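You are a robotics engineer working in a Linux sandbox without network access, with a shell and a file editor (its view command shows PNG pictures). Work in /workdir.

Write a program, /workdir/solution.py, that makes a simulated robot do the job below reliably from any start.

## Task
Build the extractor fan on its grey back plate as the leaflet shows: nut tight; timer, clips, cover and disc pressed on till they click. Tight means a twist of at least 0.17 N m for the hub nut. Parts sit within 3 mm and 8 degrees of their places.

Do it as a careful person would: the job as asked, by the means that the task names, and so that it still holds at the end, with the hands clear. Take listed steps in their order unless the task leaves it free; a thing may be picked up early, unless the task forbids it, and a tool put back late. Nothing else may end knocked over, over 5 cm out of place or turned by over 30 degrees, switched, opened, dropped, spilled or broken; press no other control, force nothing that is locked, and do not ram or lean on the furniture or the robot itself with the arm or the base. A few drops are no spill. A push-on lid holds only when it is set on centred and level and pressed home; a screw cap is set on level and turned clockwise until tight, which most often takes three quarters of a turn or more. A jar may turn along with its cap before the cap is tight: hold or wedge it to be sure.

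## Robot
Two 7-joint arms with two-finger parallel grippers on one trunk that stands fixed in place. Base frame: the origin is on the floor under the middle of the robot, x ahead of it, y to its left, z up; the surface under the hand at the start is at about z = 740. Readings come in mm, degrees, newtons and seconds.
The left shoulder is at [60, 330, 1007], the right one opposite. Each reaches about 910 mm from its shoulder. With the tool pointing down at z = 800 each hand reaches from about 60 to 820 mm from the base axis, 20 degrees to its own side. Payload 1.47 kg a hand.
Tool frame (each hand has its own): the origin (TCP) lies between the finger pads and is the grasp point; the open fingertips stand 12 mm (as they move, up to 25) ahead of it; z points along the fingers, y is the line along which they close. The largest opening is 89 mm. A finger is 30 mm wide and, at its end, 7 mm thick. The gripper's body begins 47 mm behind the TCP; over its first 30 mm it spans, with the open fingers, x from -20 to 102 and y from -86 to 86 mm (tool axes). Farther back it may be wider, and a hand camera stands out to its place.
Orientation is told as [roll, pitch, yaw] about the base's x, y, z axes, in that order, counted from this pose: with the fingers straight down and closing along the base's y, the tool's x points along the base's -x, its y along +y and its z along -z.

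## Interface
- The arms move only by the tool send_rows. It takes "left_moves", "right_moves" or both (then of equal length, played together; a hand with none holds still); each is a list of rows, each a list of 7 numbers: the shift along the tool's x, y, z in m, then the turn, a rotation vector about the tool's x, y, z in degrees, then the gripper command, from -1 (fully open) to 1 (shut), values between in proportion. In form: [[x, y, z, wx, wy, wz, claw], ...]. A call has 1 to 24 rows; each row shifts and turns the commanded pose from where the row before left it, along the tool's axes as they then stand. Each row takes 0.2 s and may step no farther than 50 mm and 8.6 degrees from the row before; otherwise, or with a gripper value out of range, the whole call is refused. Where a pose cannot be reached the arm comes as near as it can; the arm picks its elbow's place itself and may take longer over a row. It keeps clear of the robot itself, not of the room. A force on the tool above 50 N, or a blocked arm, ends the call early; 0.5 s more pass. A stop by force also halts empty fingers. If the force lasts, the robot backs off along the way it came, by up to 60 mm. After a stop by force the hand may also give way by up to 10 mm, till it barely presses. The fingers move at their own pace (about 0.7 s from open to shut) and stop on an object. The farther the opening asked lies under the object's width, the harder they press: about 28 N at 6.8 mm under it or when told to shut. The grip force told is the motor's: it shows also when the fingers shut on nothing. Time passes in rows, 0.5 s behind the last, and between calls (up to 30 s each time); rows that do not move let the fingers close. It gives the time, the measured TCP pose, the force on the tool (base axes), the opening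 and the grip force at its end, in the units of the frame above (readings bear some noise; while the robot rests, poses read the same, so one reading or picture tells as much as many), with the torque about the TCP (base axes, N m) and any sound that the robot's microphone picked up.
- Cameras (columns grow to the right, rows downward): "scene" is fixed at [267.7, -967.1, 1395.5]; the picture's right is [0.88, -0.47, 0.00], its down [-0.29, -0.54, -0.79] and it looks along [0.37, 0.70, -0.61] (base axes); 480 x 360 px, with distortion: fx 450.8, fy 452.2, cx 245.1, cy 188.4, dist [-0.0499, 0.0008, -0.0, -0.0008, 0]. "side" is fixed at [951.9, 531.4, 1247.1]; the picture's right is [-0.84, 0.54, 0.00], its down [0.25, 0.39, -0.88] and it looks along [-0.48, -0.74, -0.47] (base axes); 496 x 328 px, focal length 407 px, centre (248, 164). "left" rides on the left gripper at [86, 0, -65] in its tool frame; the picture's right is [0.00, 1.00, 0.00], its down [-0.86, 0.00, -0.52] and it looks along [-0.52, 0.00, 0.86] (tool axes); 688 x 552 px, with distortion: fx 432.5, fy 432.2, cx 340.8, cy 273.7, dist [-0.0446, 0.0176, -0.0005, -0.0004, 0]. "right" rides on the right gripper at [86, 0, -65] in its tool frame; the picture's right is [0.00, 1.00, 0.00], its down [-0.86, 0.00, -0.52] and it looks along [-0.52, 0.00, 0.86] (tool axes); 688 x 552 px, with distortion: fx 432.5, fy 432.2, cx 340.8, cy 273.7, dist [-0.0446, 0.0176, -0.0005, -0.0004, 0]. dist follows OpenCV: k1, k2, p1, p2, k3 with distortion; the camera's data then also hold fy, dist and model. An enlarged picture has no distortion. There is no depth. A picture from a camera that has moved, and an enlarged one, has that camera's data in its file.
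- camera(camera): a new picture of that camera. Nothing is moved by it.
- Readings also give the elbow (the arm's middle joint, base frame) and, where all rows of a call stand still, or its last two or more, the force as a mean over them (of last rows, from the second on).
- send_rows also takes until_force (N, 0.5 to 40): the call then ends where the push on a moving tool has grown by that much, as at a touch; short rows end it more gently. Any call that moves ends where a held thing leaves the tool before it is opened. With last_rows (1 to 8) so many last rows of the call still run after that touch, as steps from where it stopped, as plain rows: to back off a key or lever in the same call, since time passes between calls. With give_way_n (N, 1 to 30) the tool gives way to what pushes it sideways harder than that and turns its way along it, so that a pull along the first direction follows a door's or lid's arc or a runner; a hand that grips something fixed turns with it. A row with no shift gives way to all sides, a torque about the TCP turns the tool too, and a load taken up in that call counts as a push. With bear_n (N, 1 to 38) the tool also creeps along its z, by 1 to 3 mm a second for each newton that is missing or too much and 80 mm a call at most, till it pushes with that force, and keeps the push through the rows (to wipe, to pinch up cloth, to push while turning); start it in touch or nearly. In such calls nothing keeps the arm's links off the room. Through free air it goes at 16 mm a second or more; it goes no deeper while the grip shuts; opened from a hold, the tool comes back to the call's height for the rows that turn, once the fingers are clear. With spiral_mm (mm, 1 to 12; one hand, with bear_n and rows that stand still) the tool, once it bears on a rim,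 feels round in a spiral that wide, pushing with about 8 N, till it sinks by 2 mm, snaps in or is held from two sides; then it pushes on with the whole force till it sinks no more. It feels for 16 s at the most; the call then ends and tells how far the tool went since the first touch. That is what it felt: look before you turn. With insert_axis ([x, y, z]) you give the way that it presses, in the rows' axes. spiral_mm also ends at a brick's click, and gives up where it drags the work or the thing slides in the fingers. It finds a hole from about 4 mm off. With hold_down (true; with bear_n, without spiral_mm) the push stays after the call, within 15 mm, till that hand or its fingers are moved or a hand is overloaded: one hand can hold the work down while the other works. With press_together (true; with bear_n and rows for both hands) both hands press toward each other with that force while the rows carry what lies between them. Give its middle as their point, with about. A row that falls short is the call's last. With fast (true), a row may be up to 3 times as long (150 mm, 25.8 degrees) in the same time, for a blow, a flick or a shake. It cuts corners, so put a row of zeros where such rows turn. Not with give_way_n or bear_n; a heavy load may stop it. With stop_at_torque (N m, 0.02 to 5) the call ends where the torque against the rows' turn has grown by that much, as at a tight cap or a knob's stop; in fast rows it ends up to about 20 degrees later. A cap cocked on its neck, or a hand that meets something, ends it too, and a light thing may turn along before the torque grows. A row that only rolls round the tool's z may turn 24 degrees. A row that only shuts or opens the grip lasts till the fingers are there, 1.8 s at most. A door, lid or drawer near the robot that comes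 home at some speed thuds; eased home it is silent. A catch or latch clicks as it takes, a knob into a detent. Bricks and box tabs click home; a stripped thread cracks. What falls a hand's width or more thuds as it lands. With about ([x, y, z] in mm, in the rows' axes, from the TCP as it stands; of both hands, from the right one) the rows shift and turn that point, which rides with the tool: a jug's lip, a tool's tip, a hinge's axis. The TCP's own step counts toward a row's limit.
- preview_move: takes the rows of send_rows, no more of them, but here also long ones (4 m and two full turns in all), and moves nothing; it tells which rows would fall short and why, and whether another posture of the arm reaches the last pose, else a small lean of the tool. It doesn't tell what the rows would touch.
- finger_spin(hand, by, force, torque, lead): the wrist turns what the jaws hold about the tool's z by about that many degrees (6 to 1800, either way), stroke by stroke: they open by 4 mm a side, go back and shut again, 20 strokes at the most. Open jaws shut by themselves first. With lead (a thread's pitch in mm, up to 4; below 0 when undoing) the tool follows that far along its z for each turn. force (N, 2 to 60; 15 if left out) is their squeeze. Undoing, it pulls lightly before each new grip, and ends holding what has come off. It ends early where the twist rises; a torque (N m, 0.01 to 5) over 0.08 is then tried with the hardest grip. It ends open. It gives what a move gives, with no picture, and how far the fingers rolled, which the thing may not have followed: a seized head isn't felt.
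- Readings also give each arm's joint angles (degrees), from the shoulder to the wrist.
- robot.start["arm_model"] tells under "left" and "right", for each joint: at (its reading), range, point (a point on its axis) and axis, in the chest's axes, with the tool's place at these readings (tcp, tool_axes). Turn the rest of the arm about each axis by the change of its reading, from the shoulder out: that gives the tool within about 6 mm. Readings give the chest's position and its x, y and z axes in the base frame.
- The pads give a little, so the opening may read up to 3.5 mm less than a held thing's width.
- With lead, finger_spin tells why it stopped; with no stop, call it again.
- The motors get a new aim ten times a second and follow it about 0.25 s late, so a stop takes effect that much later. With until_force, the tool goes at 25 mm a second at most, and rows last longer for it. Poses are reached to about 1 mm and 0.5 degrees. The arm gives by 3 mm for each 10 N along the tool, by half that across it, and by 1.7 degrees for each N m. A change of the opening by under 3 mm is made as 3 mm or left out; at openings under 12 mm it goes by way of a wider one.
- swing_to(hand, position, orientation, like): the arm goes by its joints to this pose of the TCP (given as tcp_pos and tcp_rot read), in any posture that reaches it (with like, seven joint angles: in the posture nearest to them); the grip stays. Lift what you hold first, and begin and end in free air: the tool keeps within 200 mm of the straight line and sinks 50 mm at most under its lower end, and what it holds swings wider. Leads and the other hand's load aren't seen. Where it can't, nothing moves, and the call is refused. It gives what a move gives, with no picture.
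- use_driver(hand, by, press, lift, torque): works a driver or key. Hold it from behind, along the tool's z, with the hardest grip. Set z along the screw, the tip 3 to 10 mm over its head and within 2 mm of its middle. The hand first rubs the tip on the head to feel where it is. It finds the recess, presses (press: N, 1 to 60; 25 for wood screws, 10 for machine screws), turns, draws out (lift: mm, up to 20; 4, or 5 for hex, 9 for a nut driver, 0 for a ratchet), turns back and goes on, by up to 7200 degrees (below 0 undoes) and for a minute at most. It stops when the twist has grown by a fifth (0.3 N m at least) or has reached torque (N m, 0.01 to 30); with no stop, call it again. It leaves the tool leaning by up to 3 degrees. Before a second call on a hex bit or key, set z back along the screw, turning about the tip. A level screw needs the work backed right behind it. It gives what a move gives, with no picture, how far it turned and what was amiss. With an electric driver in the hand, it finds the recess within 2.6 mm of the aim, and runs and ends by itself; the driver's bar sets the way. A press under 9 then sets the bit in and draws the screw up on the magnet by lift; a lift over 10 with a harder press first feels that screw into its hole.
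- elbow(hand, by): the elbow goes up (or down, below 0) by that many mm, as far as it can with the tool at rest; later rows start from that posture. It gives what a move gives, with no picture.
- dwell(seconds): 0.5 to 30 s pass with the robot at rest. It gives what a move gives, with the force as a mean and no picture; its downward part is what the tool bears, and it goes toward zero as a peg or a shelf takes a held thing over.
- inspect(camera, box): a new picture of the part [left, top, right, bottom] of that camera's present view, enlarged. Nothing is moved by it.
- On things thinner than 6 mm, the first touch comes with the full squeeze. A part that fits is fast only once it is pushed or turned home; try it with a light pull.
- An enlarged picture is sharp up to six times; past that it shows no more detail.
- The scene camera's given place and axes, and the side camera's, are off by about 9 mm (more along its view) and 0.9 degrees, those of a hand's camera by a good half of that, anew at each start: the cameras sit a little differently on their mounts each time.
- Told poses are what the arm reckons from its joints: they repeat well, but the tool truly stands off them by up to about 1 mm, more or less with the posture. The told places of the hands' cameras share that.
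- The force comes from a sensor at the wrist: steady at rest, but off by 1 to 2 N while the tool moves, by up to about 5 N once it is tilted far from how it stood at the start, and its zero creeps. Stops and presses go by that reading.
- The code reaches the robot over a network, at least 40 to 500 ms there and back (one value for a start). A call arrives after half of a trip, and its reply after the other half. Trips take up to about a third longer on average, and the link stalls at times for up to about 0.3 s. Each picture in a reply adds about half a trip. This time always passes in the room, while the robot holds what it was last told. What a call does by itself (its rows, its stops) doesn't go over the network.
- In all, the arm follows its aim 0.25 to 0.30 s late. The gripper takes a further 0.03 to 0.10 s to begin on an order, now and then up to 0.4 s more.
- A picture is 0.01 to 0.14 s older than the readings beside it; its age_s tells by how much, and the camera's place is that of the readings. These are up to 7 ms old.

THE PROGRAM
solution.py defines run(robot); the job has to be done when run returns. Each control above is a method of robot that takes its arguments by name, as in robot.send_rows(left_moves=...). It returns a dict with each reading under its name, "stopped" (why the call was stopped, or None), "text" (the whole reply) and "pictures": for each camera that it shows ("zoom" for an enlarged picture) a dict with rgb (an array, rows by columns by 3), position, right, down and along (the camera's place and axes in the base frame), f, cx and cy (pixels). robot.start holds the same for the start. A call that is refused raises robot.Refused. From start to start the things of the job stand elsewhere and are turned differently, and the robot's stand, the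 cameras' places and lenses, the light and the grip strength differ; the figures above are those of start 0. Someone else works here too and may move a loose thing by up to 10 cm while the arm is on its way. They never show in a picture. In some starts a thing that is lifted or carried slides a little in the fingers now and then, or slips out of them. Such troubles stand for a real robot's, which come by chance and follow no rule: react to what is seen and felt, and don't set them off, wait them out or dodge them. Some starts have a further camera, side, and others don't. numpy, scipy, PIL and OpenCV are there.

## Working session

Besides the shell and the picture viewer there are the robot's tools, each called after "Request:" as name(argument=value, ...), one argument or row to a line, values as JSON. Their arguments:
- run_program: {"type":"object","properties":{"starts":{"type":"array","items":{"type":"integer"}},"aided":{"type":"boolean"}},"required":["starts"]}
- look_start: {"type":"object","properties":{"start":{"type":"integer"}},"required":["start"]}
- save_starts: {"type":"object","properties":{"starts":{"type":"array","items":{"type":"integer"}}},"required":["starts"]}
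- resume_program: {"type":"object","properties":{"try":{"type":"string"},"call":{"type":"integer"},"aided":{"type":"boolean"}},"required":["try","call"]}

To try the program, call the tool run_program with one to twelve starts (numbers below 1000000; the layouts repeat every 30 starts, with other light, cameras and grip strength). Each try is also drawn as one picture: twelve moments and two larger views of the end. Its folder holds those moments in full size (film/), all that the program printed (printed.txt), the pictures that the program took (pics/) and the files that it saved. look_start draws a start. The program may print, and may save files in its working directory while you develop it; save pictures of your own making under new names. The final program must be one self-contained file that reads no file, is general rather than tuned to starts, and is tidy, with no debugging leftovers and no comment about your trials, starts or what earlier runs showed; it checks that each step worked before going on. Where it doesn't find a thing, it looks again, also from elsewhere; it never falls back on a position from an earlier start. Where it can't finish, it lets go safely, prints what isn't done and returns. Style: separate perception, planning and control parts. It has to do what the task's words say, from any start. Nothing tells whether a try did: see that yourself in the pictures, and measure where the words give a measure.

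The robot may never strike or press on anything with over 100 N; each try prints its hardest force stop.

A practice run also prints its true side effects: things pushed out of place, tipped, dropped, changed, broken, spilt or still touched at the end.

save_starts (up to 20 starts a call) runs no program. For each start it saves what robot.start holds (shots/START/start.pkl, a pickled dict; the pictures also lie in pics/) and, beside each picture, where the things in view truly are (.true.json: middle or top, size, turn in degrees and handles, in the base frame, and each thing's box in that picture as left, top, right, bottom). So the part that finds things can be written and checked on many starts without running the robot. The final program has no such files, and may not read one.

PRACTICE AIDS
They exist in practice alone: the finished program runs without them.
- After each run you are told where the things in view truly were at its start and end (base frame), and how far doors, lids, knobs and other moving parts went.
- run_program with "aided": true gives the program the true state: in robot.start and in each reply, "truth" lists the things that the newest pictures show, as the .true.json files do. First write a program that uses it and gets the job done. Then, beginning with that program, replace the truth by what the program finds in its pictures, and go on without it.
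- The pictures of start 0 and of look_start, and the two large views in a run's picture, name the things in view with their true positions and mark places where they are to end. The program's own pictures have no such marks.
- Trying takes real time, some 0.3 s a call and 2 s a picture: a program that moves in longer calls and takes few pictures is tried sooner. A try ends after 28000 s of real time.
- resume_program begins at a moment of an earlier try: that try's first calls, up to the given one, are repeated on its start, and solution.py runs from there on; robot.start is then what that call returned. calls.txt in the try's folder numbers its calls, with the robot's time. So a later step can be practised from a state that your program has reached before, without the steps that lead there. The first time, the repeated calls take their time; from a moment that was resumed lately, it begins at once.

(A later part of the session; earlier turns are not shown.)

```bash
cd /workdir; cat src/4_plan.py src/5_control.py
```

```text
# ======================================================================================
# Planning
# ======================================================================================

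SHOULDERS = {'left': np.array([60.0, 330, 1007]), 'right': np.array([60.0, -330, 1007])}
WRIST_REACH = 636        # from the shoulder, with a little to spare
MOST_ROLL = 150          # of the last joint, from the middle of its range
YAW_STEP = 15
LOOK_HEIGHT = 55         # of the hand over a grasp, to look at the thing
SPARE_GAP = 12           # the fingers open this much wider than a thing to take it
RELEASE_GAP = 8          # and this much wider to let it go
PITCHES = np.arange(-24, 58, 3)   # at which a hand can work on the table; above 0 its camera rises


@dataclass(eq=False)
class Hold:
    """How the fingers go about a kind of part."""
    widths: tuple           # at which it can be gripped: along its y, then along its x
    tips: float             # the fingertips' height over its foot in the grip
    top: float              # the height at which the fingertips push on it from above
    straddle: float = 0.0   # and their gap for that, to leave out what stands up in its middle
    nip: float = 0.0        # a rubber part is squeezed by no more than this, to stay round


HOLDS = {CAPACITOR: Hold((22,), 19, 40), TIMER: Hold((44, 32), 11.5, 23.5, 14), SHUTTER: Hold((46,), 11, 20, 36),
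         MOUNT: Hold((16,), 2.5, 11, 9, 3), MOTOR: Hold((48,), 9, 28, 16), CLIP: Hold((15,), 2.5, 14),
         IMPELLER: Hold((30,), 17.5, 27, 14), NUT: Hold((24.4,), 4, 12, 12), COVER: Hold((44,), 89, 102),
         DISC: Hold((56,), 3.5, 18)}


@dataclass(eq=False)
class Step:
    """One part's place on the plate, the base that takes it, and how it is fixed."""
    kind: Kind
    base: Kind
    seat: np.ndarray
    entry: float           # at this height over its seat it meets its pin or rim
    caught: float          # below this height it is surely on that pin or within that rim
    rest: float = 0.0      # and down to this height it slides freely
    fixing: str = 'set'


STEPS = ([Step(CAPACITOR, PLATE, upright(*CUP, 4), 14, 9),
          Step(TIMER, PLATE, upright(*FRAME, 4.5), 7.5, 6, 4.7, 'click'),
          Step(SHUTTER, PLATE, upright(*SEAT, 4), 7, 4)]
         + [Step(MOUNT, PLATE, upright(*pin, 4), 26, 18) for pin in PINS]
         + [Step(MOTOR, PLATE, upright(0, 0, 15), 15, 9)]
         + [Step(CLIP, PLATE, upright(*pin, 19), 11, 6, 1.8, 'click') for pin in PINS]
         + [Step(IMPELLER, MOTOR, upright(0, 0, 43), 38, 28),
            Step(NUT, MOTOR, upright(0, 0, 70), 11, 9, 7, 'screw'),
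            Step(COVER, PLATE, upright(0, 0, 4), 9, 5, 1.6, 'click'),
            Step(DISC, COVER, upright(0, 0, 92), 14, 8, 1.2, 'click')])
PITCH = 1.25             # of the nut's thread
TIGHT = 0.17             # N m


def steps_before(step):
    return STEPS[:STEPS.index(step)]


def assembly(steps):
    """The kind that the plate makes with the parts of these steps on it."""
    shape = Shape().add(PLATE.shape, np.eye(4))
    for step in steps:
        shape.add(step.kind.shape, step.seat)
    covered = any(step.kind is COVER for step in steps)
    return replace(PLATE, shape=shape, face=face(COVER.face.half, COVER.face.top + 4) if covered else PLATE.face)


def base_of(step):
    """The edges of a step's base, among the solids of all that is fitted before it."""
    shape = Shape().add(PLATE.shape, np.eye(4), step.base is PLATE)
    for earlier in steps_before(step):
        shape.add(earlier.kind.shape, earlier.seat, earlier.kind is step.base)
    return shape


@dataclass
class Grasp:
    """A hand on a thing, and how the thing is to be turned on its seat."""
    side: str
    grip: np.ndarray       # the tool in the thing's frame
    width: float
    turn: float = 0.0
    cost: float = 0.0
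    spare: float = SPARE_GAP


def azimuth(side, position):
    return np.degrees(np.arctan2(*(position[:2] - SHOULDERS[side][:2])[::-1]))


def roll_of(side, tool):
    """About where the last joint stands; 0 with the camera on the far side of the hand."""
    return wrap(azimuth(side, tool[:3, 3]) - yaw_of(tool))


def stretch(side, tool):
    """How far the wrist is from the shoulder."""
    flange = tool[:3, 3] - 247 * tool[:3, 2] - SHOULDERS[side]
    outward = flange - (flange @ tool[:3, 2]) * tool[:3, 2]
    return norm(flange - 76 * outward / norm(outward))


def reaches(side, tool):
    return (abs(roll_of(side, tool)) <= MOST_ROLL and tool[0, 3] > 150
            and all(110 < stretch(side, raised(tool, height)) < WRIST_REACH for height in (0, LOOK_HEIGHT + 20)))


def crowding(tool, gap, things):
    """How closely a hand here is beset by the things; infinite if it would touch one."""
    points = carry(tool, hand_points(round(gap)))
    near = [thing for thing in things if apart(thing.place, tool) < 170 + 1.5 * thing.kind.size]
    room = np.array([99.0] + [c for t in near for c in t.kind.shape.clearances(carry(inv(t.place), points))])
    return np.inf if room.min() < 0.5 else (4 * np.maximum(1 - room / 9, 0) ** 3 + np.exp(-room / 25) / 20).sum()


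def grip_pose(kind, width, yaw, offset=0.0, tilt=0.0):
    """The tool in a thing's frame, with its x axis at this yaw and the thing this far along the pads."""
    lowest = HOLDS[kind].tips + 13 * np.sin(np.radians(tilt))
    return (upright(0, 0, 0, yaw) @ pose((-offset, 0, lowest)) @ pose(turn=(0, -tilt, 0))
            @ pose(turn=(180, 0, 0)) @ pose((0, 0, -tip_ahead(width))))


def grip_options(kind):
    """The yaws at which a kind can be gripped, with its width there."""
    widths = HOLDS[kind].widths
    if len(widths) == 1:
        return [(yaw, widths[0]) for yaw in range(0, 360, YAW_STEP)]
    return [(yaw, widths[yaw // 90 % 2]) for yaw in range(0, 360, 90)]


def plan_grasp(side, thing, seat, things, tilt=0):
    """The best way for a hand to take a thing and to set it on a seat; None if there is none."""
    kind, others = thing.kind, [other for other in things if other is not thing]

    def cost_at(place, grip, gap):
        tool = place @ grip
        if not reaches(side, tool) or tilt and abs(roll_of(side, tool)) > 50:
            return np.inf
        return crowding(tool, gap, others) + (roll_of(side, tool) / 150) ** 2 / 2

    best = None
    for offset in (-9 * np.sin(np.radians(tilt)) * 2,) if tilt else (0, -5, 5):
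        options = [(yaw, width, grip_pose(kind, width, yaw, offset, tilt)) for yaw, width in grip_options(kind)]
        taking = [cost_at(thing.place, grip, width + SPARE_GAP) for _, width, grip in options]
        setting = [cost_at(seat, grip, width + RELEASE_GAP) for _, width, grip in options]
        for (i, (yaw, width, grip)), (j, (seat_yaw, _, _)) in itertools.product(enumerate(options), repeat=2):
            cost = taking[i] + setting[j] + (0 if tilt else abs(offset) / 10)
            if (seat_yaw - yaw) % (kind.period or YAW_STEP) == 0 and cost < (best.cost if best else np.inf):
                best = Grasp(side, grip, width, seat_yaw - yaw, cost)
    return best


def handy_spots(side, thing, things, table):
    """Free spots for a thing that this hand reaches well, the nearest first."""
    spots = table.free_spots(thing.kind, [other for other in things if other is not thing])
    spots = [spot for spot in spots if 300 < norm(spot - SHOULDERS[side][:2]) < 600]
    return sorted(spots, key=lambda spot: norm(spot - thing.place[:2, 3]))


def plan_push(side, step, plate):
    """The pose in which the fingertips rest on a part that is on its seat, with the plate at this pose."""
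    hold, around = HOLDS[step.kind], [Thing(assembly(steps_before(step)), plate)]
    tools = [plate @ step.seat @ upright(0, 0, hold.top + tip_ahead(hold.straddle), yaw) @ pose(turn=(180, 0, 0))
             for yaw, _ in grip_options(step.kind)]
    return min(tools, key=lambda tool: (not reaches(side, tool),
                                        crowding(tool, hold.straddle, around) + abs(roll_of(side, tool)) / 150))


def plan_fetch(thing, builder, things, table):
    """A grasp, by either hand, and a free spot on the table from where the builder can take the thing."""
    spots = handy_spots(builder, thing, things, table)
    for tilt, side in itertools.product((0, 12, 22, 32, 42), sorted(SHOULDERS, key=lambda s: s != builder)):
        for spot in [s for s in spots if 300 < norm(s - SHOULDERS[side][:2]) < 660][:3]:
            swing = azimuth(side, spot) - azimuth(side, thing.place[:2, 3])
            place = upright(*spot, TABLE_Z, yaw_of(thing.place) + swing)
            grasp = plan_grasp(side, thing, place, things, tilt)
            if grasp:
                return grasp, place
    return None, None


def closing_lines(stray):
    """Tool poses from above in which the fingers would close on a part in any pose, with its width there.

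    Each has its origin where the pads are to meet the part.
    """
    kind, hold, place = stray.kind, HOLDS[stray.kind], stray.place
    uphill = np.degrees(np.arctan2(place[2, 1], place[2, 0])) if len(hold.widths) == 1 else 0
    lines = [((*heading(uphill + yaw + 90), 0), (hold.tips + hold.top) / 2, width) for yaw, width in grip_options(kind)]
    lines += [((0, 0, side), hold.top / 2, hold.top) for side in (-1, 1) if hold.top < 45]
    for line, height, width in lines:
        y = place[:3, :3] @ line
        if abs(y[2]) < 0.4:
            x = np.cross(y, (0, 0, -1)) / norm(y[:2])
            frame = place @ pose((0, 0, height))
            frame[:3, :3] = np.c_[x, y, np.cross(x, y)]
            yield frame, width


def plan_landing(kind, grip, width):
    """How to set down a part so that it comes to stand: a cost, the hand's pitch and its height over the table.

    What leans by less than its tipping angle falls onto its foot.
    """
    ups = np.c_[np.sin(np.radians(PITCHES)), 0 * PITCHES, -np.cos(np.radians(PITCHES))]
    held = inv(grip)
    sole = (carry(held, kind.shape.hull) @ ups.T).min(axis=0)
    drop = np.maximum(sole - (hand_points(round(width)) @ ups.T).min(axis=0) + 1, 0)
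    lean = np.arccos(np.clip(ups @ held[:3, 2], -1, 1)) / np.arctan2(min(kind.body.half), kind.middle[2])
    costs = 3 * lean ** 2 + drop / 3 + abs(PITCHES) / 200
    best = costs.argmin()
    return costs[best], PITCHES[best], drop[best] - sole[best]


def rescue_cost(stray, tool, width, spare, others):
    """How closely the hand is beset in taking a stray part here; infinite if it would touch anything."""
    gaps = round(width), round(width + spare)
    if min(carry(tool, hand_points(gap))[:, 2].min() for gap in gaps) < TABLE_Z + 1.5:
        return np.inf
    cost = crowding(tool, gaps[1], others)
    if cost == np.inf or crowding(tool, gaps[0], others) == np.inf:
        return np.inf
    coming = np.vstack([carry(inv(stray.place) @ raised(tool, z), hand_points(gaps[1])) for z in (0, 12, 25, 45)])
    return cost if all(solid.distance(coming).min() > 1 for solid in stray.kind.shape.solids) else np.inf


def rescue_grasps(stray, others, sides):
    """The best few ways to take a part that lies or leans anywhere, each with its landing."""
    options, grasps = [], []
    for (frame, width), pitch in itertools.product(closing_lines(stray), (-24, -12, 0, 12, 24, 36)):
        pitched = frame @ pose(turn=(0, pitch, 0))
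        for offset, depth in itertools.product((-12, -6, 0, 6, 12), (10, 6.5, 4)):
            tool = pitched @ pose((-offset, 0, depth - tip_ahead(width)))
            cost, *landing = plan_landing(stray.kind, inv(stray.place) @ tool, width)
            cost += 3 * abs(frame[2, 1]) + (10 - depth) / 8 + abs(offset) / 20 + abs(pitch) / 60
            options += [(cost + (SPARE_GAP - spare) / 8, tool, width, spare, landing) for spare in (SPARE_GAP, 6)]
    for cost, tool, width, spare, landing in sorted(options, key=lambda option: option[0]):
        able = [side for side in sides if reaches(side, tool)]
        cost += rescue_cost(stray, tool, width, spare, others) if able else np.inf
        if cost < np.inf:
            grasps += [(Grasp(side, inv(stray.place) @ tool, width, 0, cost, spare), landing) for side in able]
        if len(grasps) > 60:
            break
    return sorted(grasps, key=lambda grasp: grasp[0].cost)


def plan_rescue(stray, builder, others, table):
    """A grasp on a stray part, by either hand, and the pose over a free spot in which to let it go."""
    spots = handy_spots(builder, stray, others, table)
    for grasp, (pitch, height) in rescue_grasps(stray, others, sorted(SHOULDERS, key=lambda side: side != builder)):
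        for spot in [s for s in spots if 300 + 2.5 * max(pitch, 0) < norm(s - SHOULDERS[grasp.side][:2]) < 660][:40]:
            tool = tool_pose((*spot, TABLE_Z + height), (0, pitch, azimuth(grasp.side, spot) + 180))
            tool[:2, 3] -= (tool @ inv(grasp.grip))[:2, 3] - spot
            if reaches(grasp.side, tool) and crowding(tool, grasp.width + RELEASE_GAP, others) < 1.5:
                return grasp, tool @ inv(grasp.grip)
    return None, None


def straight(start, end, step, turn_step=6.0):
    """Poses along the straight way from one pose to another."""
    turn = turn_of(inv(start) @ end)
    count = int(max(norm(end[:3, 3] - start[:3, 3]) / step, norm(turn) / turn_step)) + 1
    return [pose((end[:3, 3] - start[:3, 3]) * k / count) @ start @ pose(turn=turn * k / count)
            for k in range(1, count + 1)]


def plan_route(side, start, end, points, things):
    """Poses that take a hand (points: its outside and its load) over the things, no higher than need be."""
    rolls = roll_of(side, start), roll_of(side, end)
    tilts = [upright(0, 0, 0, -yaw_of(tool))[:3, :3] @ tool[:3, :3] for tool in (start, end)]
    bend = Rotation.from_matrix(tilts[0].T @ tilts[1]).as_rotvec(degrees=True)

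    def between(share):
        position = start[:3, 3] + share * (end[:3, 3] - start[:3, 3])
        tool = upright(*position, azimuth(side, position) - rolls[0] - share * (rolls[1] - rolls[0]))
        tool[:3, :3] = tool[:3, :3] @ tilts[0]
        return tool @ pose(turn=share * bend)

    swing = abs(rolls[1] - rolls[0]) + abs(azimuth(side, end[:3, 3]) - azimuth(side, start[:3, 3])) + norm(bend)
    shares = np.linspace(0, 1, int(max(norm(end[:3, 3] - start[:3, 3]) / 32, swing / 7)) + 2)
    tools = [between(share) for share in shares]
    level = -np.inf
    for tool in tools + [between(share) for share in (shares[1:] + shares[:-1]) / 2]:
        outside = carry(tool, points)
        rise = max([TABLE_Z + 20 - outside[:, 2].min()]
                   + [t.kind.shape.rise_needed(carry(inv(t.place), outside), 16) for t in things
                      if apart(t.place, tool) < 190 + 1.5 * t.kind.size])
        if rise > 0:
            level = max(level, tool[2, 3] + rise)
    lifts = [max(0.0, level - tool[2, 3]) for tool in (start, end)]
    corners = [start] + [raised(tool, np.interp(share, (0, 1), lifts)) for tool, share in zip(tools, shares)] + [end]
    route = straight(corners[0], corners[1], 30) + corners[1:2] * int(lifts[0] > 1)
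    for first, second in zip(corners[1:-2], corners[2:-1]):
        route += straight(first, second, 45, 8.4)
    return route + corners[-2:-1] * int(lifts[1] > 1) + straight(corners[-2], end, 25)


# ======================================================================================
# Control
# ======================================================================================

GIVE_UPWARD, GIVE_OUTWARD = 0.45, 0.15   # how far the arm gives for each newton of a downward push
GIVE_SIDEWAYS = 0.15                     # and for each newton from the side
MOST_PUSH = 47


class Trouble(Exception):
    """A step didn't go as planned."""


class Stuck(Exception):
    """The job can't go on."""


class Arm:
    """One arm: its moves, its grip and its camera."""

    def __init__(self, robot, side):
        self.robot, self.side, self.mount, self.calibrated = robot, side, NOMINAL_MOUNT, False
        self.opening = OPEN_GAP   # that is asked of the fingers
        self.load = None       # the thing in the fingers
        self.grip = None       # its pose in the tool frame
        self.width = 0.0       # and its width between the pads
        self.aim = np.eye(4)   # the commanded pose, as far as it can be told
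        self.origin = None     # where it was taken from
        self.clicked = False   # whether something has clicked home, and has not popped out again
        self.read(robot.start)

    @property
    def holding(self):
        return self.squeeze > 1.2 and abs(self.gap - self.width + 1.5) < 3.5

    @property
    def roll(self):
        return roll_of(self.side, self.aim)

    @property
    def wound(self):
        """Whether the first and third joints have crept against each other, which uses up their range."""
        return abs(self.joints[2]) > 60

    def read(self, reply, straining=False):
        """Takes in a reply. Unless the arm strains against something, its aim is about where it stands."""
        self.tool = tool_pose(reply[f'{self.side}_tcp_pos'], reply[f'{self.side}_tcp_rot'])
        self.gap, self.squeeze = reply[f'{self.side}_finger_gap'], reply[f'{self.side}_grip_force']
        self.joints = reply[f'{self.side}_joint angles']
        self.force, self.twist = np.array(reply[f'{self.side}_force']), reply[f'{self.side}_wrist_torque'][2]
        for sound in re.findall(r'snap|click|pop', reply['text'].partition('heard:')[2]):
            self.clicked = sound != 'pop'
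        if reply['stopped'] or not straining:
            lag = inv(self.aim) @ self.tool
            share = 0.3 if norm(lag[:3, 3]) < 1.5 and norm(turn_of(lag)) < 1 and not reply['stopped'] else 1.0
            self.aim = self.aim @ pose(share * lag[:3, 3], share * turn_of(lag))
        if self.load:
            self.load.place = self.tool @ self.grip
        self.reply = reply  # DEV
        trace(self, reply)  # DEV
        return reply['stopped']

    def call(self, control, **arguments):
        try:
            return getattr(self.robot, control)(**arguments)
        except self.robot.Refused as refusal:
            raise Trouble(f'the robot refused a move: {refusal}') from refusal

    def follow(self, poses, straining=False, **options):
        """Goes through the poses, a row for each. Gives the reason if it is stopped on the way."""
        for first in range(0, len(poses), 24):
            some = poses[first:first + 24]
            steps = [inv(a) @ b for a, b in zip([poses[first - 1] if first else self.aim] + some, some)]
            claw = np.clip((44.6 - self.opening) / 44.3, -1, 1)
            rows = np.round([[*step[:3, 3] / 1000, *turn_of(step), claw] for step in steps], 7).tolist()
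            self.aim = some[-1]
            stopped = self.read(self.call('send_rows', **{f'{self.side}_moves': rows}, **options), straining)
            if self.load and not self.holding:
                self.check_grip()
            if stopped:
                return stopped
        return None

    def check_grip(self):
        """Lets the fingers settle. What has slipped is gone, or hangs from them by a thinner part."""
        self.read(self.robot.dwell(seconds=1))
        if not self.holding:
            thing, thing.lost = self.load, True
            if self.gap > 4 and self.squeeze > 1.2:
                self.grip, self.width = pose((0, 0, 25)) @ self.grip, self.gap + 1.5
            else:
                self.load, thing.place = None, upright(*thing.place[:3, 3], yaw_of(thing.place))
            raise Trouble(f'the {thing.kind.name} has slipped from the fingers')

    def go(self, target, step=20, **options):
        return self.follow(straight(self.aim, target, step), **options)

    def stay(self, rows, **options):
        return self.follow([self.aim] * rows, **options)

    def settle(self, target, tolerance, points=((0, 0, 20),)):
        """Goes to a pose nearby, till points that ride with the tool are where they should be."""
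        for _ in range(4):
            self.follow(straight(self.aim, target, 15) + [target])
            if norm((carry(self.tool, points) - carry(target, points))[:, :2], axis=1).max() < tolerance:
                return

    def lean(self, force, drift=(0, 0), rows=1):
        """Pushes straight down by this much more. Under a push the arm gives way upward and outward."""
        level = np.add(drift, GIVE_OUTWARD * force * heading(azimuth(self.side, self.tool[:3, 3])))
        return self.follow([pose((*-level, -GIVE_UPWARD * force)) @ self.aim] * rows, straining=True)

    def press(self, most, travel):
        """Pushes down harder and harder till it clicks, or up to a force, or over a way."""
        start, idle = self.tool[:3, 3], self.force
        for _ in range(14):
            moved, force = self.tool[:3, 3] - start, self.force - idle
            if self.clicked or norm(force) > most - 1.5 or -moved[2] > travel:
                return
            if self.lean(min(8, most - norm(force)), 0.7 * (moved - GIVE_SIDEWAYS * force)[:2], 3):
                return

    def turn(self, by, pace=24, **options):
        """Rolls the tool about its own axis, clockwise as seen from behind, by so much a row."""
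        count = int(abs(by) / pace) + 1
        return self.follow([self.aim @ pose(turn=(0, 0, by * (k + 1) / count)) for k in range(count)], **options)

    def twist_home(self, enough):
        """Twists what the fingers hold, pressing so that the work stays put. Gives the greatest twist."""
        self.lean(8)
        twists = []
        while len(twists) < 5 and max(twists, default=0) < enough:
            self.turn(5, straining=True)
            twists.append(self.twist)
        return max(twists)

    def set_gap(self, gap):
        self.opening = gap

    def move_fingers(self, gap):
        self.set_gap(gap)
        self.stay(2)

    def swing(self, position):
        """Goes by the joints to point down at a position, with the elbow up and the camera on the far side."""
        bearing = float(azimuth(self.side, np.array(position))) * (1 if self.side == 'right' else -1)
        self.read(self.call('swing_to', hand=self.side, position=list(position), orientation=[0, 0, 180],
                            like=[bearing, -10, 0, 125, 0, 55, bearing]))

    def look(self):
        self.read(self.robot.dwell(seconds=0.5))
        picture = self.robot.camera(camera=self.side)['pictures'][self.side]
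        return View(picture, self.tool, self.gap, self.mount)

    def enlarge(self, box):
        picture = self.robot.inspect(camera=self.side, box=[int(edge) for edge in box])['pictures']['zoom']
        return View(picture, self.tool, self.gap, self.mount)

    def close_up(self, view, points):
        """An enlarged picture of the part of a view that holds these points."""
        pixels = np.clip(view.project(points)[0], 0, view.size)
        half = np.minimum(max(np.ptp(pixels, axis=0) / 2 / view.size) + 0.04, 0.5) * np.array(view.size)
        middle = np.clip((pixels.min(axis=0) + pixels.max(axis=0)) / 2, half, view.size - half)
        return self.enlarge([*(middle - half), *(middle + half)])

    def calibrate(self):
        """Finds how the camera sits on the hand. The fingers have to be open, before a light ground."""
        self.mount = NOMINAL_MOUNT
        whole = self.look()
        mount, support = find_mount(whole, [self.enlarge((0, 330, 276, 552)), self.enlarge((412, 330, 688, 552))])
        self.mount, self.calibrated = mount, support > 0.85
        log('calibrate', self.side, support, six(inv(NOMINAL_MOUNT) @ mount))  # DEV
```

```bash
cd /workdir; cat src/6_job.py src/9_dev.py; cat dev/d14.py dev/d5.py; cat resume.sh build.sh show.sh sl.sh sm.sh
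```

```text
# ======================================================================================
# The job
# ======================================================================================

SURVEY_SPOTS = {'left': ((580, 0), (290, 0), (290, 300), (580, 300)),
                'right': ((580, -230), (290, -230), (290, -540), (580, -540))}
SURVEY_HEIGHT = 1085
TOUR_SHIFTS = ((0, 0, 0), (-50, 70, -20), (-20, -70, -20))
CAMERA_LEAN = 31         # with the hand pitched by this much its camera looks straight down
REST_SPOTS = {'left': (300, 400, 1060), 'right': (300, -440, 1060)}
STROKE = 120             # the wrist turns the nut this far to either side of the middle of its range
ATTEMPTS = 6


class Job:
    def __init__(self, robot):
        self.arms = {side: Arm(robot, side) for side in SHOULDERS}
        self.things = []       # all that stands on the table or is in a hand
        self.work = None       # the plate, with what has been fitted on it
        self.done = []
        self.table = self.builder = None

    def others(self, *things):
        return [other for other in self.things if other not in things]

    # ---- moving about ----

    def travel(self, arm, target):
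        for other in self.arms.values():
            if other is not arm or arm.wound and not arm.load:
                self.rest(other)
        self.go_over(arm, target)

    def go_over(self, arm, target):
        points = hand_points(round(max(arm.gap, arm.opening)))
        if arm.load:
            points = np.vstack([points, carry(arm.grip, arm.load.kind.shape.hull)])
        stopped = arm.follow(plan_route(arm.side, arm.tool, target, points, self.others(arm.load)))
        if stopped or norm(arm.tool[:3, 3] - target[:3, 3]) > 12:
            raise Trouble(f'the {arm.side} hand did not get there: {stopped}')

    def rest(self, arm):
        target = tool_pose(REST_SPOTS[arm.side], (0, 0, 180))
        if norm(arm.tool[:3, 3] - target[:3, 3]) > 30:
            self.go_over(arm, target)
        if arm.wound:
            arm.swing(REST_SPOTS[arm.side])

    # ---- looking ----

    def tour(self, shift):
        """Views of the whole table, from both hands."""
        views = []
        for side, arm in self.arms.items():
            arm.set_gap(OPEN_GAP)
            for spot in SURVEY_SPOTS[side]:
                self.travel(arm, tool_pose(np.add((*spot, SURVEY_HEIGHT), shift), (0, CAMERA_LEAN, 180)))
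                if not arm.calibrated:
                    arm.calibrate()
                views.append(arm.look())
        return views

    def survey(self):
        """Finds all things, going round again from other spots as long as one is missing."""
        for side in ('right', 'left'):
            self.arms[side].swing(REST_SPOTS[side])
        wanted = {kind: kind.count for kind in KINDS}
        for shift in TOUR_SHIFTS:
            views = self.tour(shift)
            self.table = self.table or Table(views)
            for thing in find_things(views, wanted, Table.REGION, self.things):
                log('found', thing.kind.name, six(thing.place), thing.score)  # DEV
                self.things.append(thing)
                wanted[thing.kind] -= 1
            keep('survey', views, self.things, [])  # DEV
            wanted = {kind: count for kind, count in wanted.items() if count}
            if not wanted:
                break
        if PLATE in wanted:
            raise Stuck('the back plate is nowhere to be seen')
        self.work = next(thing for thing in self.things if thing.kind is PLATE)
        self.builder = self.arms[min(SHOULDERS, key=lambda side: norm(self.work.place[:3, 3] - SHOULDERS[side]))]

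    def look_down(self, spot, height, points=None):
        """A view from straight above a spot, by the hand on its side. If points are given, it is enlarged to them."""
        arm = self.arms['left' if spot[1] > -60 and spot[1] > self.work.place[1, 3] + 150 else self.builder.side]
        offset = np.array(spot) - SHOULDERS[arm.side][:2]
        bearing = azimuth(arm.side, np.array(spot))
        position = SHOULDERS[arm.side][:2] + np.clip(norm(offset) - 40, 260, 560) * heading(bearing)
        arm.set_gap(OPEN_GAP)
        self.travel(arm, tool_pose((*position, height), (0, CAMERA_LEAN, bearing + 180)))
        view = arm.look()
        return view if points is None else arm.close_up(view, points)

    def look_closer(self, guess, others):
        """How a part lies, from enlarged views of its ends and from above; None if it isn't there after all."""
        kind, middle = guess.kind, carry(guess.place, guess.kind.middle)
        along = heading(np.degrees(np.arctan2(*guess.place[1::-1, 2])) if 30 < lean_of(guess.place) < 150 else 90)
        around = middle + grid(*[(1, 1)] * 3) * (max(kind.bulk, kind.radius) + 8)
        views = [self.look_down(middle[:2] + offset * along, 980, around) for offset in (-130, 0, 130)]
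        found = find_stray(views, kind, middle + grid((2, 1), (2, 1), (4, 2)) * kind.bulk / 5, others)
        log('closer', kind.name, [(six(t.place), lean_of(t.place).round(), round(t.score, 2)) for t in found])  # DEV
        keep('closer', views, found[:1] or [guess], others)  # DEV
        return found[0] if found and found[0].score > 0.5 else None

    def search(self, kind, spot, others):
        """Looks for a thing that has gone from a spot: from above it, from all round, then all over the table."""
        views, mistakes = [self.look_down(spot, 1010)], []
        for offset in ((0, -150), (0, 150), (-150, 0), (150, 0), None):
            views += [self.look_down(spot + offset, 1010)] if offset else self.tour(TOUR_SHIFTS[0])
            region = spot + np.array([[-1], [1]]) * (60 * len(views) + 40) if offset else Table.REGION
            guesses = find_things(views, {kind: 1}, region, others)
            if kind.name == PLATE.name and guesses:
                return guesses[0]
            if kind in HOLDS:
                guesses += find_stray(views, kind, likely_middles(views, kind, region, others), others)
            log('guesses', kind.name, spot, [(six(t.place), round(t.score, 2)) for t in guesses])  # DEV
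            keep('search', views[-2:] if len(views) == 2 else views[-1:], guesses[:1] or [Thing(kind, upright(*spot, 0))], others)  # DEV
            for guess in sorted(guesses, key=lambda guess: -guess.score)[:3]:
                if all(apart(guess.place, mistake.place) > kind.bulk / 2 for mistake in mistakes):
                    thing = self.look_closer(guess, others)
                    if thing:
                        return thing
                    mistakes.append(guess)
        raise Stuck(f'the {kind.name} is nowhere to be seen')

    def relocate(self, thing, views):
        """Updates the place of a thing that stands on the table from new views. Gives how far it has moved."""
        others = self.others(thing)
        seen = refit(thing, views, others, 7)
        log('refit', thing.kind.name, six(inv(thing.place) @ seen.place), seen.score)  # DEV
        keep('refit', views, [seen], others)  # DEV
        if seen.score < (0.4 if thing is self.work else 0.55):
            found = find_things(views[:1], {thing.kind: 1}, thing.place[:2, 3] + [[-130], [130]], others)
            if not found or thing is not self.work and apart(found[0].place, thing.place) < 10:
                thing.lost = True
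                raise Trouble(f'the {thing.kind.name} does not stand where it stood')
            seen = refit(found[0], views[:1], others, 1)
            log('moved', thing.kind.name, six(seen.place), seen.score)  # DEV
        moved = apart(thing.place, seen.place) + abs(yaw_of(inv(thing.place) @ seen.place))
        thing.place = seen.place
        return moved

    # ---- taking and leaving ----

    def pick(self, thing, grasp):
        arm = self.approach(thing.place, grasp)
        view = arm.look()
        views = [view, arm.close_up(view, carry(thing.place, thing.kind.shape.points))]
        if self.relocate(thing, views) > 8:
            raise Trouble(f'the {thing.kind.name} has been moved')
        self.seize(thing, thing.place, grasp)

    def approach(self, place, grasp):
        arm = self.arms[grasp.side]
        arm.set_gap(grasp.width + grasp.spare)
        self.travel(arm, raised(place @ grasp.grip, LOOK_HEIGHT))
        return arm

    def seize(self, thing, place, grasp):
        arm, target = self.arms[grasp.side], place @ grasp.grip
        arm.settle(raised(target, thing.kind.face.top - HOLDS[thing.kind].tips + 18), 1.0)
        arm.go(target, 5, until_force=8)
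        log('at grasp', six(inv(target) @ arm.tool))  # DEV
        if norm(arm.tool[:3, 3] - target[:3, 3]) > 2.5:
            arm.go(raised(target, LOOK_HEIGHT))
            raise Trouble(f'the fingers met something on the way to the {thing.kind.name}')
        arm.width = grasp.width
        arm.move_fingers(grasp.width - HOLDS[thing.kind].nip if HOLDS[thing.kind].nip else 0)
        if not arm.holding:
            arm.move_fingers(grasp.width + grasp.spare)
            arm.go(raised(target, LOOK_HEIGHT))
            raise Trouble(f'the fingers missed the {thing.kind.name}')
        arm.load, arm.grip, arm.origin = thing, inv(arm.tool) @ place, place
        arm.grip[1, 3] -= carry(arm.grip, thing.kind.middle)[1]
        arm.go(raised(arm.tool, 25), 10)

    def release(self, arm):
        arm.load = None
        arm.move_fingers(arm.width + RELEASE_GAP)
        arm.go(raised(arm.tool, LOOK_HEIGHT), 15)

    def put_down(self, arm, place):
        thing = arm.load
        self.travel(arm, raised(place, 20) @ inv(arm.grip))
        arm.go(raised(place, -30) @ inv(arm.grip), 4, until_force=4)
        self.release(arm)
        thing.place = upright(*thing.place[:2, 3], TABLE_Z, yaw_of(thing.place))

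    def take(self, step):
        """Picks up a part for a step, by way of a handier spot if need be. Gives the grasp."""
        if not any(thing.kind is step.kind for thing in self.things):
            self.things.append(Thing(step.kind, self.work.place, lost=True))
            self.recover()
        thing = min((thing for thing in self.things if thing.kind is step.kind),
                    key=lambda thing: apart(thing.place, self.work.place))
        for _ in range(3):
            grasp = plan_grasp(self.builder.side, thing, self.work.place @ step.seat, self.things)
            if grasp:
                if step.kind is COVER:
                    self.measure_plate(step, grasp)
                log('grasp', thing.kind.name, grasp.cost, six(inv(grasp.grip)), grasp.turn)  # DEV
                self.pick(thing, grasp)
                return grasp
            fetch, spot = plan_fetch(thing, self.builder.side, self.things, self.table)
            if not fetch:
                break
            log('fetch', fetch.side, six(thing.place @ fetch.grip), 180 - lean_of(fetch.grip), six(spot))  # DEV
            self.pick(thing, fetch)
            self.put_down(self.arms[fetch.side], spot @ upright(0, 0, 0, fetch.turn))
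        raise Trouble(f'no hand can take the {thing.kind.name}')

    # ---- fitting ----

    def guided(self, step, views):
        """The plate's pose as the step's own base shows it."""
        self.relocate(self.work, views)
        place, support = fit_edges(base_of(step), self.work.place, views, (0.8, 0.8, 0.3, 0, 0, 0.4), (0.9, 0.6, 0.4),
                                   self.others(self.work))
        log('guide', six(inv(self.work.place) @ place), support)  # DEV
        return place if support > 0.35 else self.work.place

    def measure_plate(self, step, grasp):
        """The cover will hide the plate, so the plate is looked at beforehand, from about the same posture."""
        tool = self.work.place @ step.seat @ upright(0, 0, 0, grasp.turn) @ grasp.grip
        self.builder.set_gap(OPEN_GAP)
        self.travel(self.builder, tool @ pose((30, 0, -55)))
        view = self.builder.look()
        self.work.place = self.guided(step, [view])

    def line_up(self, arm, step, turn):
        """Brings the held part over its seat and looks at both. Gives the seat."""
        thing, offset = arm.load, step.seat @ upright(0, 0, 0, turn)
        self.travel(arm, raised(self.work.place @ offset, step.entry + 17) @ inv(arm.grip))
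        view = arm.look()
        soles = carry(thing.place, thing.kind.shape.soles)
        views = [view, arm.close_up(view, np.vstack([soles, soles + (0, 0, thing.kind.face.top), soles - (0, 0, 25)]))]
        held = refit_held(thing, views, (0, 0, HOLDS[thing.kind].tips + 4))
        log('held', thing.kind.name, six(inv(arm.tool) @ held.place @ inv(arm.grip)), held.score)  # DEV
        keep('held', views, [held], [])  # DEV
        if held.score < 0.35:
            raise Trouble(f'the {thing.kind.name} sits askew in the fingers')
        arm.grip, thing.place = inv(arm.tool) @ held.place, held.place
        return (self.work.place if step.kind is COVER else self.guided(step, views)) @ offset

    def lower(self, arm, step, seat):
        """Lowers the held part till it bears on something. Gives whether it went in."""
        thing = arm.load
        guided = thing.kind.shape.soles if thing.kind.period else [(0, 0, 0)]
        arm.settle(raised(seat, step.entry + 3) @ inv(arm.grip), 0.55, carry(arm.grip, guided))
        log('over seat', six(inv(seat) @ thing.place))  # DEV
        for force in (5, 8, 13):
            arm.go(raised(seat, step.rest - 4) @ inv(arm.grip), 3, until_force=force)
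            log('down', six(inv(seat) @ thing.place))  # DEV
            height = thing.place[2, 3] - seat[2, 3]
            if height < min(step.caught, step.rest + 2):
                break
        return height < step.caught

    def push_home(self, step, most):
        """Pushes on a part with the fingertips. Gives how high they found it to stand over its seat."""
        arm, target = self.builder, plan_push(self.builder.side, step, self.work.place)
        arm.set_gap(HOLDS[step.kind].straddle)
        arm.follow(plan_route(arm.side, arm.tool, raised(target, step.entry + 6), hand_points(20), []))
        arm.settle(raised(target, step.entry + 4), 1.0)
        if arm.go(raised(target, -5), 3, until_force=4):
            arm.press(most, step.entry + 3)
        height = arm.tool[2, 3] - target[2, 3]
        log('pushed', height, arm.clicked)  # DEV
        arm.go(raised(target, LOOK_HEIGHT), 15)
        return height

    def seated(self, step):
        """Whether a picture shows the part on its seat."""
        view = self.builder.look()
        self.relocate(self.work, [view])
        seat = self.work.place @ step.seat
        seen = refit(Thing(step.kind, seat), [view], [Thing(assembly(steps_before(step)), self.work.place)], 1)
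        log('seated', six(inv(seat) @ seen.place), seen.score)  # DEV
        keep('seated', [view], [seen], [])  # DEV
        return seen.score > 0.45 and norm(seen.place[:3, 3] - seat[:3, 3]) < 2

    def screw_down(self, arm, step):
        """Runs the nut down its thread, stroke by stroke, and tightens it. Gives whether it is tight."""
< truncated lines 285-297 >
...(1.7 * TIGHT))
                log('twists', twists)  # DEV
                if len(twists) > 1 and (max(twists) > 1.3 * TIGHT or len(twists) > 3 and max(twists) > TIGHT):
                    return True
            arm.move_fingers(arm.width + RELEASE_GAP)
            arm.turn((0 if twists and twists[-1] > TIGHT / 2 else -STROKE) - arm.roll)
            arm.go(raised(arm.aim, level + 0.5 - min(turned, full) / 360 * PITCH - arm.aim[2, 3]))
            arm.move_fingers(0)
        return False

    def fit(self, step, grasp):
        arm, thing = self.builder, self.builder.load
        for _ in range(3):
            seat = self.line_up(arm, step, grasp.turn)
            save_state(self, 'over' + step.kind.name)  # DEV
            arm.clicked = False
            if self.lower(arm, step, seat):
                break
        else:
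            raise Trouble(f'the {thing.kind.name} does not go into its place')
        tight = step.fixing != 'screw' or self.screw_down(arm, step)
        self.release(arm)
        for _ in range(3):
            if step.fixing != 'click' or arm.clicked or self.push_home(step, MOST_PUSH) < -3:
                break
        if not tight:
            raise Stuck(f'the {thing.kind.name} does not get tight')
        if step.fixing == 'click' and not arm.clicked:
            thing.lost = True
            raise Trouble(f'the {thing.kind.name} does not click')
        self.things.remove(thing)
        self.note(self.done + [step])
        if not self.seated(step):
            self.note(steps_before(step))
            self.things.append(thing)
            thing.lost = True
            raise Trouble(f'the {thing.kind.name} is not on its seat')

    def note(self, done):
        self.done, self.work.kind = done, assembly(done)

    # ---- the whole ----

    def put_back(self, arm):
        if arm.load:
            self.put_down(arm, arm.origin)

    def recover(self):
        """Gets the hands empty and the things' places known again."""
        for arm in self.arms.values():
            self.put_back(arm)
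        for thing, _ in itertools.product(self.things, range(4)):
            if thing.lost:
                self.retrieve(thing)
        if any(thing.lost for thing in self.things):
            raise Trouble('a part does not come to stand')

    def retrieve(self, thing):
        """Finds a lost thing. Unless it stands on the table, it is stood there, to be looked at again."""
        others = self.others(thing)
        stray = self.search(thing.kind, thing.place[:2, 3], others)
        middle = carry(stray.place, thing.kind.middle)
        if lean_of(stray.place) < 7 and abs(stray.place[2, 3] - TABLE_Z) < 3:
            thing.place, thing.lost = upright(*middle[:2], TABLE_Z, yaw_of(stray.place)), False
            return
        thing.place = upright(*middle, yaw_of(stray.place))
        grasp, landing = plan_rescue(stray, self.builder.side, others, self.table)
        if not grasp:
            raise Trouble(f'no hand can get at the {thing.kind.name}')
        log('rescue', grasp.side, grasp.cost, grasp.width, grasp.spare, six(stray.place @ grasp.grip), 'to', six(landing), lean_of(landing), 180 - lean_of(landing @ grasp.grip))  # DEV
        arm = self.approach(stray.place, grasp)
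        self.seize(thing, stray.place, grasp)
        self.put_down(arm, landing @ grasp.grip @ arm.grip)

    def build(self):
        if not load_state(self):  # DEV
            self.survey()
        if 'experiment' in globals(): return experiment(self)  # DEV
        attempts = 0
        while len(self.done) < len(STEPS):
            step = STEPS[len(self.done)]
            try:
                self.recover()
                log('=====', step.kind.name)  # DEV
                save_state(self, len(self.done))  # DEV
                self.fit(step, self.take(step))
                attempts = 0
            except Trouble as trouble:
                log('TROUBLE', trouble)  # DEV
                attempts += 1
                if attempts == ATTEMPTS:
                    raise Stuck(trouble) from trouble

    def withdraw(self):
        """Puts back what is still held and takes the hands away."""
        for action, arm in itertools.product((self.put_back, self.rest), self.arms.values()):
            try:
                action(arm)
            except Trouble as trouble:
                print(f'While leaving off: {trouble}.')


def run(robot):
    robot = Counted(robot)  # DEV
    job = Job(robot)
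    try:
        job.build()
    except (Trouble, Stuck) as reason:
        print(f'Stopped: {reason}.')
        print('Not done:', ', '.join(step.kind.name for step in STEPS[len(job.done):]))
    job.withdraw()




# DEV-BEGIN
import pickle, re
np.set_printoptions(suppress=True, precision=2, linewidth=200)
_n = [0, 0]
def six(T): return np.r_[T[:3, 3], turn_of(T)]
def log(*a):
    with open('log.txt', 'a') as f: print(*[round(float(x), 2) if isinstance(x, (float, np.floating)) else x for x in a], file=f)
def trace(arm, r):
    s = arm.side
    extra = [l for l in r['text'].split('\n') if l and not re.match(r'(time|left_|right_|chest|(left|right) joints allow)', l)]
    log('   .', r['time'], s[0], np.array(r[s + '_tcp_pos']), np.array(r[s + '_tcp_rot']), 'F', np.array(r[s + '_force']), 'T', r[s + '_wrist_torque'][2], 'g', r[s + '_finger_gap'], r[s + '_grip_force'], 'j', np.array(r[s + '_joint angles']).round().astype(int), *extra)
def keep(name, views, things, others):
    _n[0] += 1
    ims = []
    for v in views:
        im = v.rgb[..., ::-1].copy()
        for t in things:
            for u in v.edges(t.kind.shape, t.place, others)[1]: cv2.circle(im, (int(u[0] * 16), int(u[1] * 16)), 18, (0, 255, 0), -1, cv2.LINE_AA, 4)
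        ims.append(cv2.copyMakeBorder(im, 0, 600 - im.shape[0], 0, 0, 0)[:560])
    cv2.imwrite(f'k{_n[0]:03d}_{name}_{things[0].kind.name.split()[-1] if things else ""}.jpg', np.hstack(ims) if len(ims) != 8 else np.vstack([np.hstack(ims[:4]), np.hstack(ims[4:])]))
    pickle.dump(([(cv2.imencode('.jpg', v.rgb, [1, 97, cv2.IMWRITE_JPEG_SAMPLING_FACTOR, cv2.IMWRITE_JPEG_SAMPLING_FACTOR_444])[1], v.focal, v.centre, v.tool, v.gap, v.camera) for v in views], [(t.kind.name, t.place) for t in things], [(t.kind.name, t.place) for t in others], _n[1]), open(f'k{_n[0]:03d}.pkl', 'wb'))
    log('keep', _n[0], name)
class Counted:
    def __init__(self, robot): self._r = robot; self.n = 0; self.drop = None
    def __getattr__(self, k):
        v = getattr(self._r, k)
        if k in ('start', 'Refused'): return v
        def f(*a, **kw):
            key = [x for x in kw if x.endswith('_moves')]
            if self.drop is not None and key and len(kw[key[0]]) > 3:
                rows = kw[key[0]]; i = min(len(rows) - 1, int(self.drop[0] * len(rows)))
                rows = [list(x) for x in rows[:i + 3]]
                for x in rows[i:]: x[6] = float(np.clip((44.6 - self.drop[1] - 4) / 44.3, -1, 1))
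                kw[key[0]] = rows; log('DROP at row', i); self.drop = None
            r = v(*a, **kw); self.n += 1; self.last = r; return r
        return f
def save_state(job, tag):
    _n[1] = len(job.done)
    ix = {id(t): i for i, t in enumerate(job.things)}; n = job.builder.robot.n
    d = dict(n=n, origin={s: a.origin for s, a in job.arms.items()}, things=[(t.kind.name, t.place) for t in job.things], room=np.minimum(job.table.room, 250).astype(np.uint8), builder=job.builder.side, done=len(job.done),
             arms={s: (a.mount, a.opening, a.aim, ix.get(id(a.load)), a.grip, a.width) for s, a in job.arms.items()})
    pickle.dump(d, open(f's_{tag}.pkl' if not isinstance(tag, int) else f's_{tag}_{n}.pkl', 'wb')); log('state', tag, n)
def load_state(job):
    import base64, zlib
    if 'RESUME' not in globals(): return False
    d = pickle.loads(zlib.decompress(base64.b64decode(RESUME))); K = {k.name: k for k in KINDS}
    job.things = [Thing(K[n], p) for n, p in d['things']]; job.table = Table.__new__(Table); job.table.room = d['room'].astype(float); job.builder = job.arms[d['builder']]
    job.builder.robot.n = d['n']
    for s, (m, c, aim, l, g, *w) in d['arms'].items():
        a = job.arms[s]; a.mount, a.opening, a.aim, a.load, a.grip, a.width = m, c if w else 44.6 - 44.3 * c, aim, None if l is None else job.things[l], g, w[0] if w else 0
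    for a in job.arms.values(): a.origin = d.get('origin', {}).get(a.side)
    if 'fitted' in d:
        job.things = [t for i, t in enumerate(job.things) if i not in [f[1] for f in d['fitted']]]; d['done'] = len(d['fitted'])
    _n[1] = d['done']; job.done = STEPS[:d['done']]; job.work = [t for t in job.things if t.kind is PLATE][0]; job.work.kind = assembly(job.done)
    return True
# DEV-END

from d5 import *
import time
# the lying mount of start 5: one far view and the near views
for fs,kind in ((['k018','k019'],MOUNT),(['k068','k069'],CLIP)):
    V=[];
    for f in fs:
        v,T,O=load(f'../runs/028_start5/{f}.pkl'); V+=v[:1]
    spot=T[0].place[:2,3]; t0=time.time()
    M=likely_middles(V,kind,spot+np.array([[-160],[160]]),O); t1=time.time()
    F=find_stray(V,kind,M,O); t2=time.time()
    print(len(M),t1-t0,t2-t1,[(six(t.place).round(),lean_of(t.place).round(),round(t.score,2)) for t in F])
    st=pickle.load(open(glob.glob('../runs/028_start5/s_3_1*.pkl')[0],'rb')); table=Table.__new__(Table); table.room=st['room'].astype(float)
    g,l=plan_rescue(F[0],'right',O,table); print(time.time()-t2,g.side,g.cost,g.width,g.spare,six(F[0].place@g.grip),180-lean_of(F[0].place@g.grip),six(inv(g.grip)),six(l),lean_of(l),180-lean_of(l@g.grip))
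import sys,glob,pickle; sys.path.insert(0,'..')
from lib import *
import lib
from mont import mont
K={k.name:k for k in KINDS}
def load(f):
    V,T,O,*D=pickle.load(open(f,'rb')); views=[]; K['back plate']=assembly(STEPS[:D[0]]) if D else PLATE
    for j,fo,c,tool,gap,cam in V:
        views.append(View(dict(rgb=cv2.imdecode(j,1),f=fo,cx=c[0],cy=c[1]),tool,gap,inv(tool)@cam))
    return views,[Thing(K[n],p) for n,p in T],[Thing(K[n],p) for n,p in O]
def pk(j): return j[:j.rindex('/')+5]+'.pkl'
def overlay(v,things,others=()):
    im=v.rgb[...,::-1].copy()
    for t in things:
        for u in v.edges(t.kind.shape,t.place,[o for o in others if o is not t])[1]: cv2.circle(im,(int(u[0]*16),int(u[1]*16)),14,(0,255,0),-1,cv2.LINE_AA,4)
    return im
if __name__=='__main__':
    D=np.arange(-10,5,.1); Z=np.arange(-1,18,.1); H=np.zeros((2,len(Z),len(D))); N=np.zeros(2)
    from d2 import surveys,tplace
    L=[]
    for j in sorted(glob.glob('../runs/01[567]*/k0[012]*_refit_plate.jpg')):
        V,T,O=load(pk(j)); L+=[(v,T[0].place) for v in V]
    for name,V,t,_ in surveys():
        x=[x for x in t if x['name']=='fan back plate'][0]
        for v in V:
            if v.shows(v.project(tplace(x)[:3,3])[0],60):
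                p=refit(Thing(PLATE,tplace(x)),[v],[],4)
                if p.score>.5: L.append((v,p.place))
    print(len(L))
    for v,P in L:
        g=np.sqrt(sum((cv2.Sobel(v.tone,cv2.CV_32F,*o)**2).sum(2) for o in((1,0),(0,1))))/8
        for ax in(0,1):
          for s in(-1,1):
            for a in np.linspace(-.85,.85,12):
                d,z=np.meshgrid(D,Z); p=np.zeros(d.shape+(3,)); p[...,ax]=s*((100,85)[ax]+d); p[...,1-ax]=a*(100,85)[1-ax]; p[...,2]=z
                q=carry(P,p); uv=v.project(q)[0]
                if not v.shows(uv).all() or v.hidden(q[[0,-1,0,-1],[0,0,-1,-1]],[]).any(): continue
                e=carry(inv(P),v.camera[:3,3]); out=int(s*e[ax]>(100,85)[ax])
                H[out]+=np.minimum(sample(g,uv),8); N[out]+=1
    print(N); ims=[]
    for h in (H[0]/N[0],H[1]/N[1],H[0]/N[0]+H[1]/N[1]):
        im=cv2.applyColorMap((255*(h-h.min())/np.ptp(h)).astype(np.uint8)[::-1],cv2.COLORMAP_JET); im=cv2.resize(im,None,fx=4,fy=4)
        for d in range(-10,5): cv2.putText(im,str(d),(int((d+10)*40)-5,750),0,.45,(255,255,255)); cv2.line(im,(int((d+10)*40),0),(int((d+10)*40),730),(255,255,255),1) if d%2==0 else 0
        for z in range(0,18,2): cv2.putText(im,str(z),(0,int(760-(z+1)*40)),0,.45,(255,255,255)); cv2.line(im,(20,int(760-(z+1)*40)),(600,int(760-(z+1)*40)),(255,255,255),1)
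        ims.append(im)
    mont(ims,'../pics/m.png',3,1)
#!/bin/sh
# resume.sh RUN TAG [experiment.py]: solution.py that goes on from a saved state
cd /workdir; ./build.sh solution.py
python3 - "$1" "$2" <<'P'
import sys,base64,zlib,pickle
b=open(f'runs/{sys.argv[1]}/s_{sys.argv[2]}.pkl','rb').read()
open('solution.py','a').write('\nRESUME = %r\n'%base64.b64encode(zlib.compress(b)).decode())
print('call',pickle.loads(b)['n'])
P
[ -n "$3" ] && cat "$3" >> solution.py
true
#!/bin/sh
cd /workdir; cat src/[0-9]*.py > ${1:-dev/lib.py}
#!/bin/sh
# show.sh RUN FROM [lines]: the log from a step on, shortened
sed -n "/===== $2/,\$p" /workdir/runs/$1/log.txt | sed 's/stopped in row \([0-9]*\) ([a-z]* hand): the force on the tool changed by as much as was asked[^"]*/TOUCH\1/; s/  */ /g; s/\[ /[/g' | grep -v '^keep' | cut -c1-${4:-260} | head -${3:-100}
#!/bin/sh
sed 's/stopped in row \([0-9]*\) ([a-z]* hand): the \([a-z]*\)[^"]*\(heard: .*\)/STOP\1 \2 \3/; s/stopped in row \([0-9]*\) ([a-z]* hand): the \([a-z]*\).*/STOP\1 \2/; s/  */ /g; s/\[ /[/g; s/ j \[[^]]*\]//' | grep -v '^keep' | cut -c1-${1:-170}
#!/bin/sh
# sm.sh RUNPREFIX: short summary of logs
for d in /workdir/runs/$1*; do echo "## $d $(cat $d/printed.txt | head -3 | tr '\n' ' ')"; python3 - $d/log.txt <<'P'
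import sys,re
out=[];cur=''
for l in open(sys.argv[1]):
    l=re.sub(r'\s+',' ',l).replace('[ ','[').strip(); w=l.split(' ')
    num=lambda: [float(x) for x in re.findall(r'-?\d+\.?\d*',l)]
    if l.startswith('====='): out.append(cur); cur=w[1][:5]+':'
    elif l.startswith('TROUBLE'): cur+=' !!'+l[8:70]+'!!'
    elif l.startswith('fetch'): cur+=' fetch-'+w[1]+'-t%d'%num()[6]
    elif l.startswith('moved'): cur+=' MOVED'
    elif l.startswith('held'):
        n=num()
        if n[6]<.5 or max(map(abs,n[:3]))>1.2 or max(map(abs,n[3:6]))>1.2: cur+=' held'+str(n)
    elif l.startswith('refit'):
        n=num()
        if n[6]<.47: cur+=' refit-%s%.2f'%(w[1][:4],n[6])
    elif l.startswith('down'): cur+=' d%.1f'%num()[2]
    elif l.startswith('pushed'): cur+=' p%.1f'%num()[0]
    elif l.startswith('seated'): cur+='' if num()[6]>.55 else ' seated%.2f'%num()[6]
    elif l.startswith('twists'): cur+=' T%.2f'%num()[-1]
    elif l.startswith('stroke'): last=w[2]; cur=re.sub(r' turned\S+','',cur)+' turned'+w[2]
    elif l.startswith('calibrate'): cur+=' cal%s'%w[2]
    elif l.startswith('found'): cur+='' if num()[6]>.42 else ' weak-'+w[1]+str(num()[6])
    elif l.startswith('.'):
        if 'heard' in l: cur+=' '+l.split('heard: ')[1][:25]+'@%.0f'%float(re.search(r'F \[\S+ \S+ ([^\] ]+)',l).group(1))
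        if 'left the tool' in l: cur+=' LEFT'
        elif 'stopped' in l and 'as much as' not in l and 'torque grew' not in l: cur+=' STOP('+l.split('stopped')[1][:80]+')'
out.append(cur); print(' | '.join(out))
P
done
```

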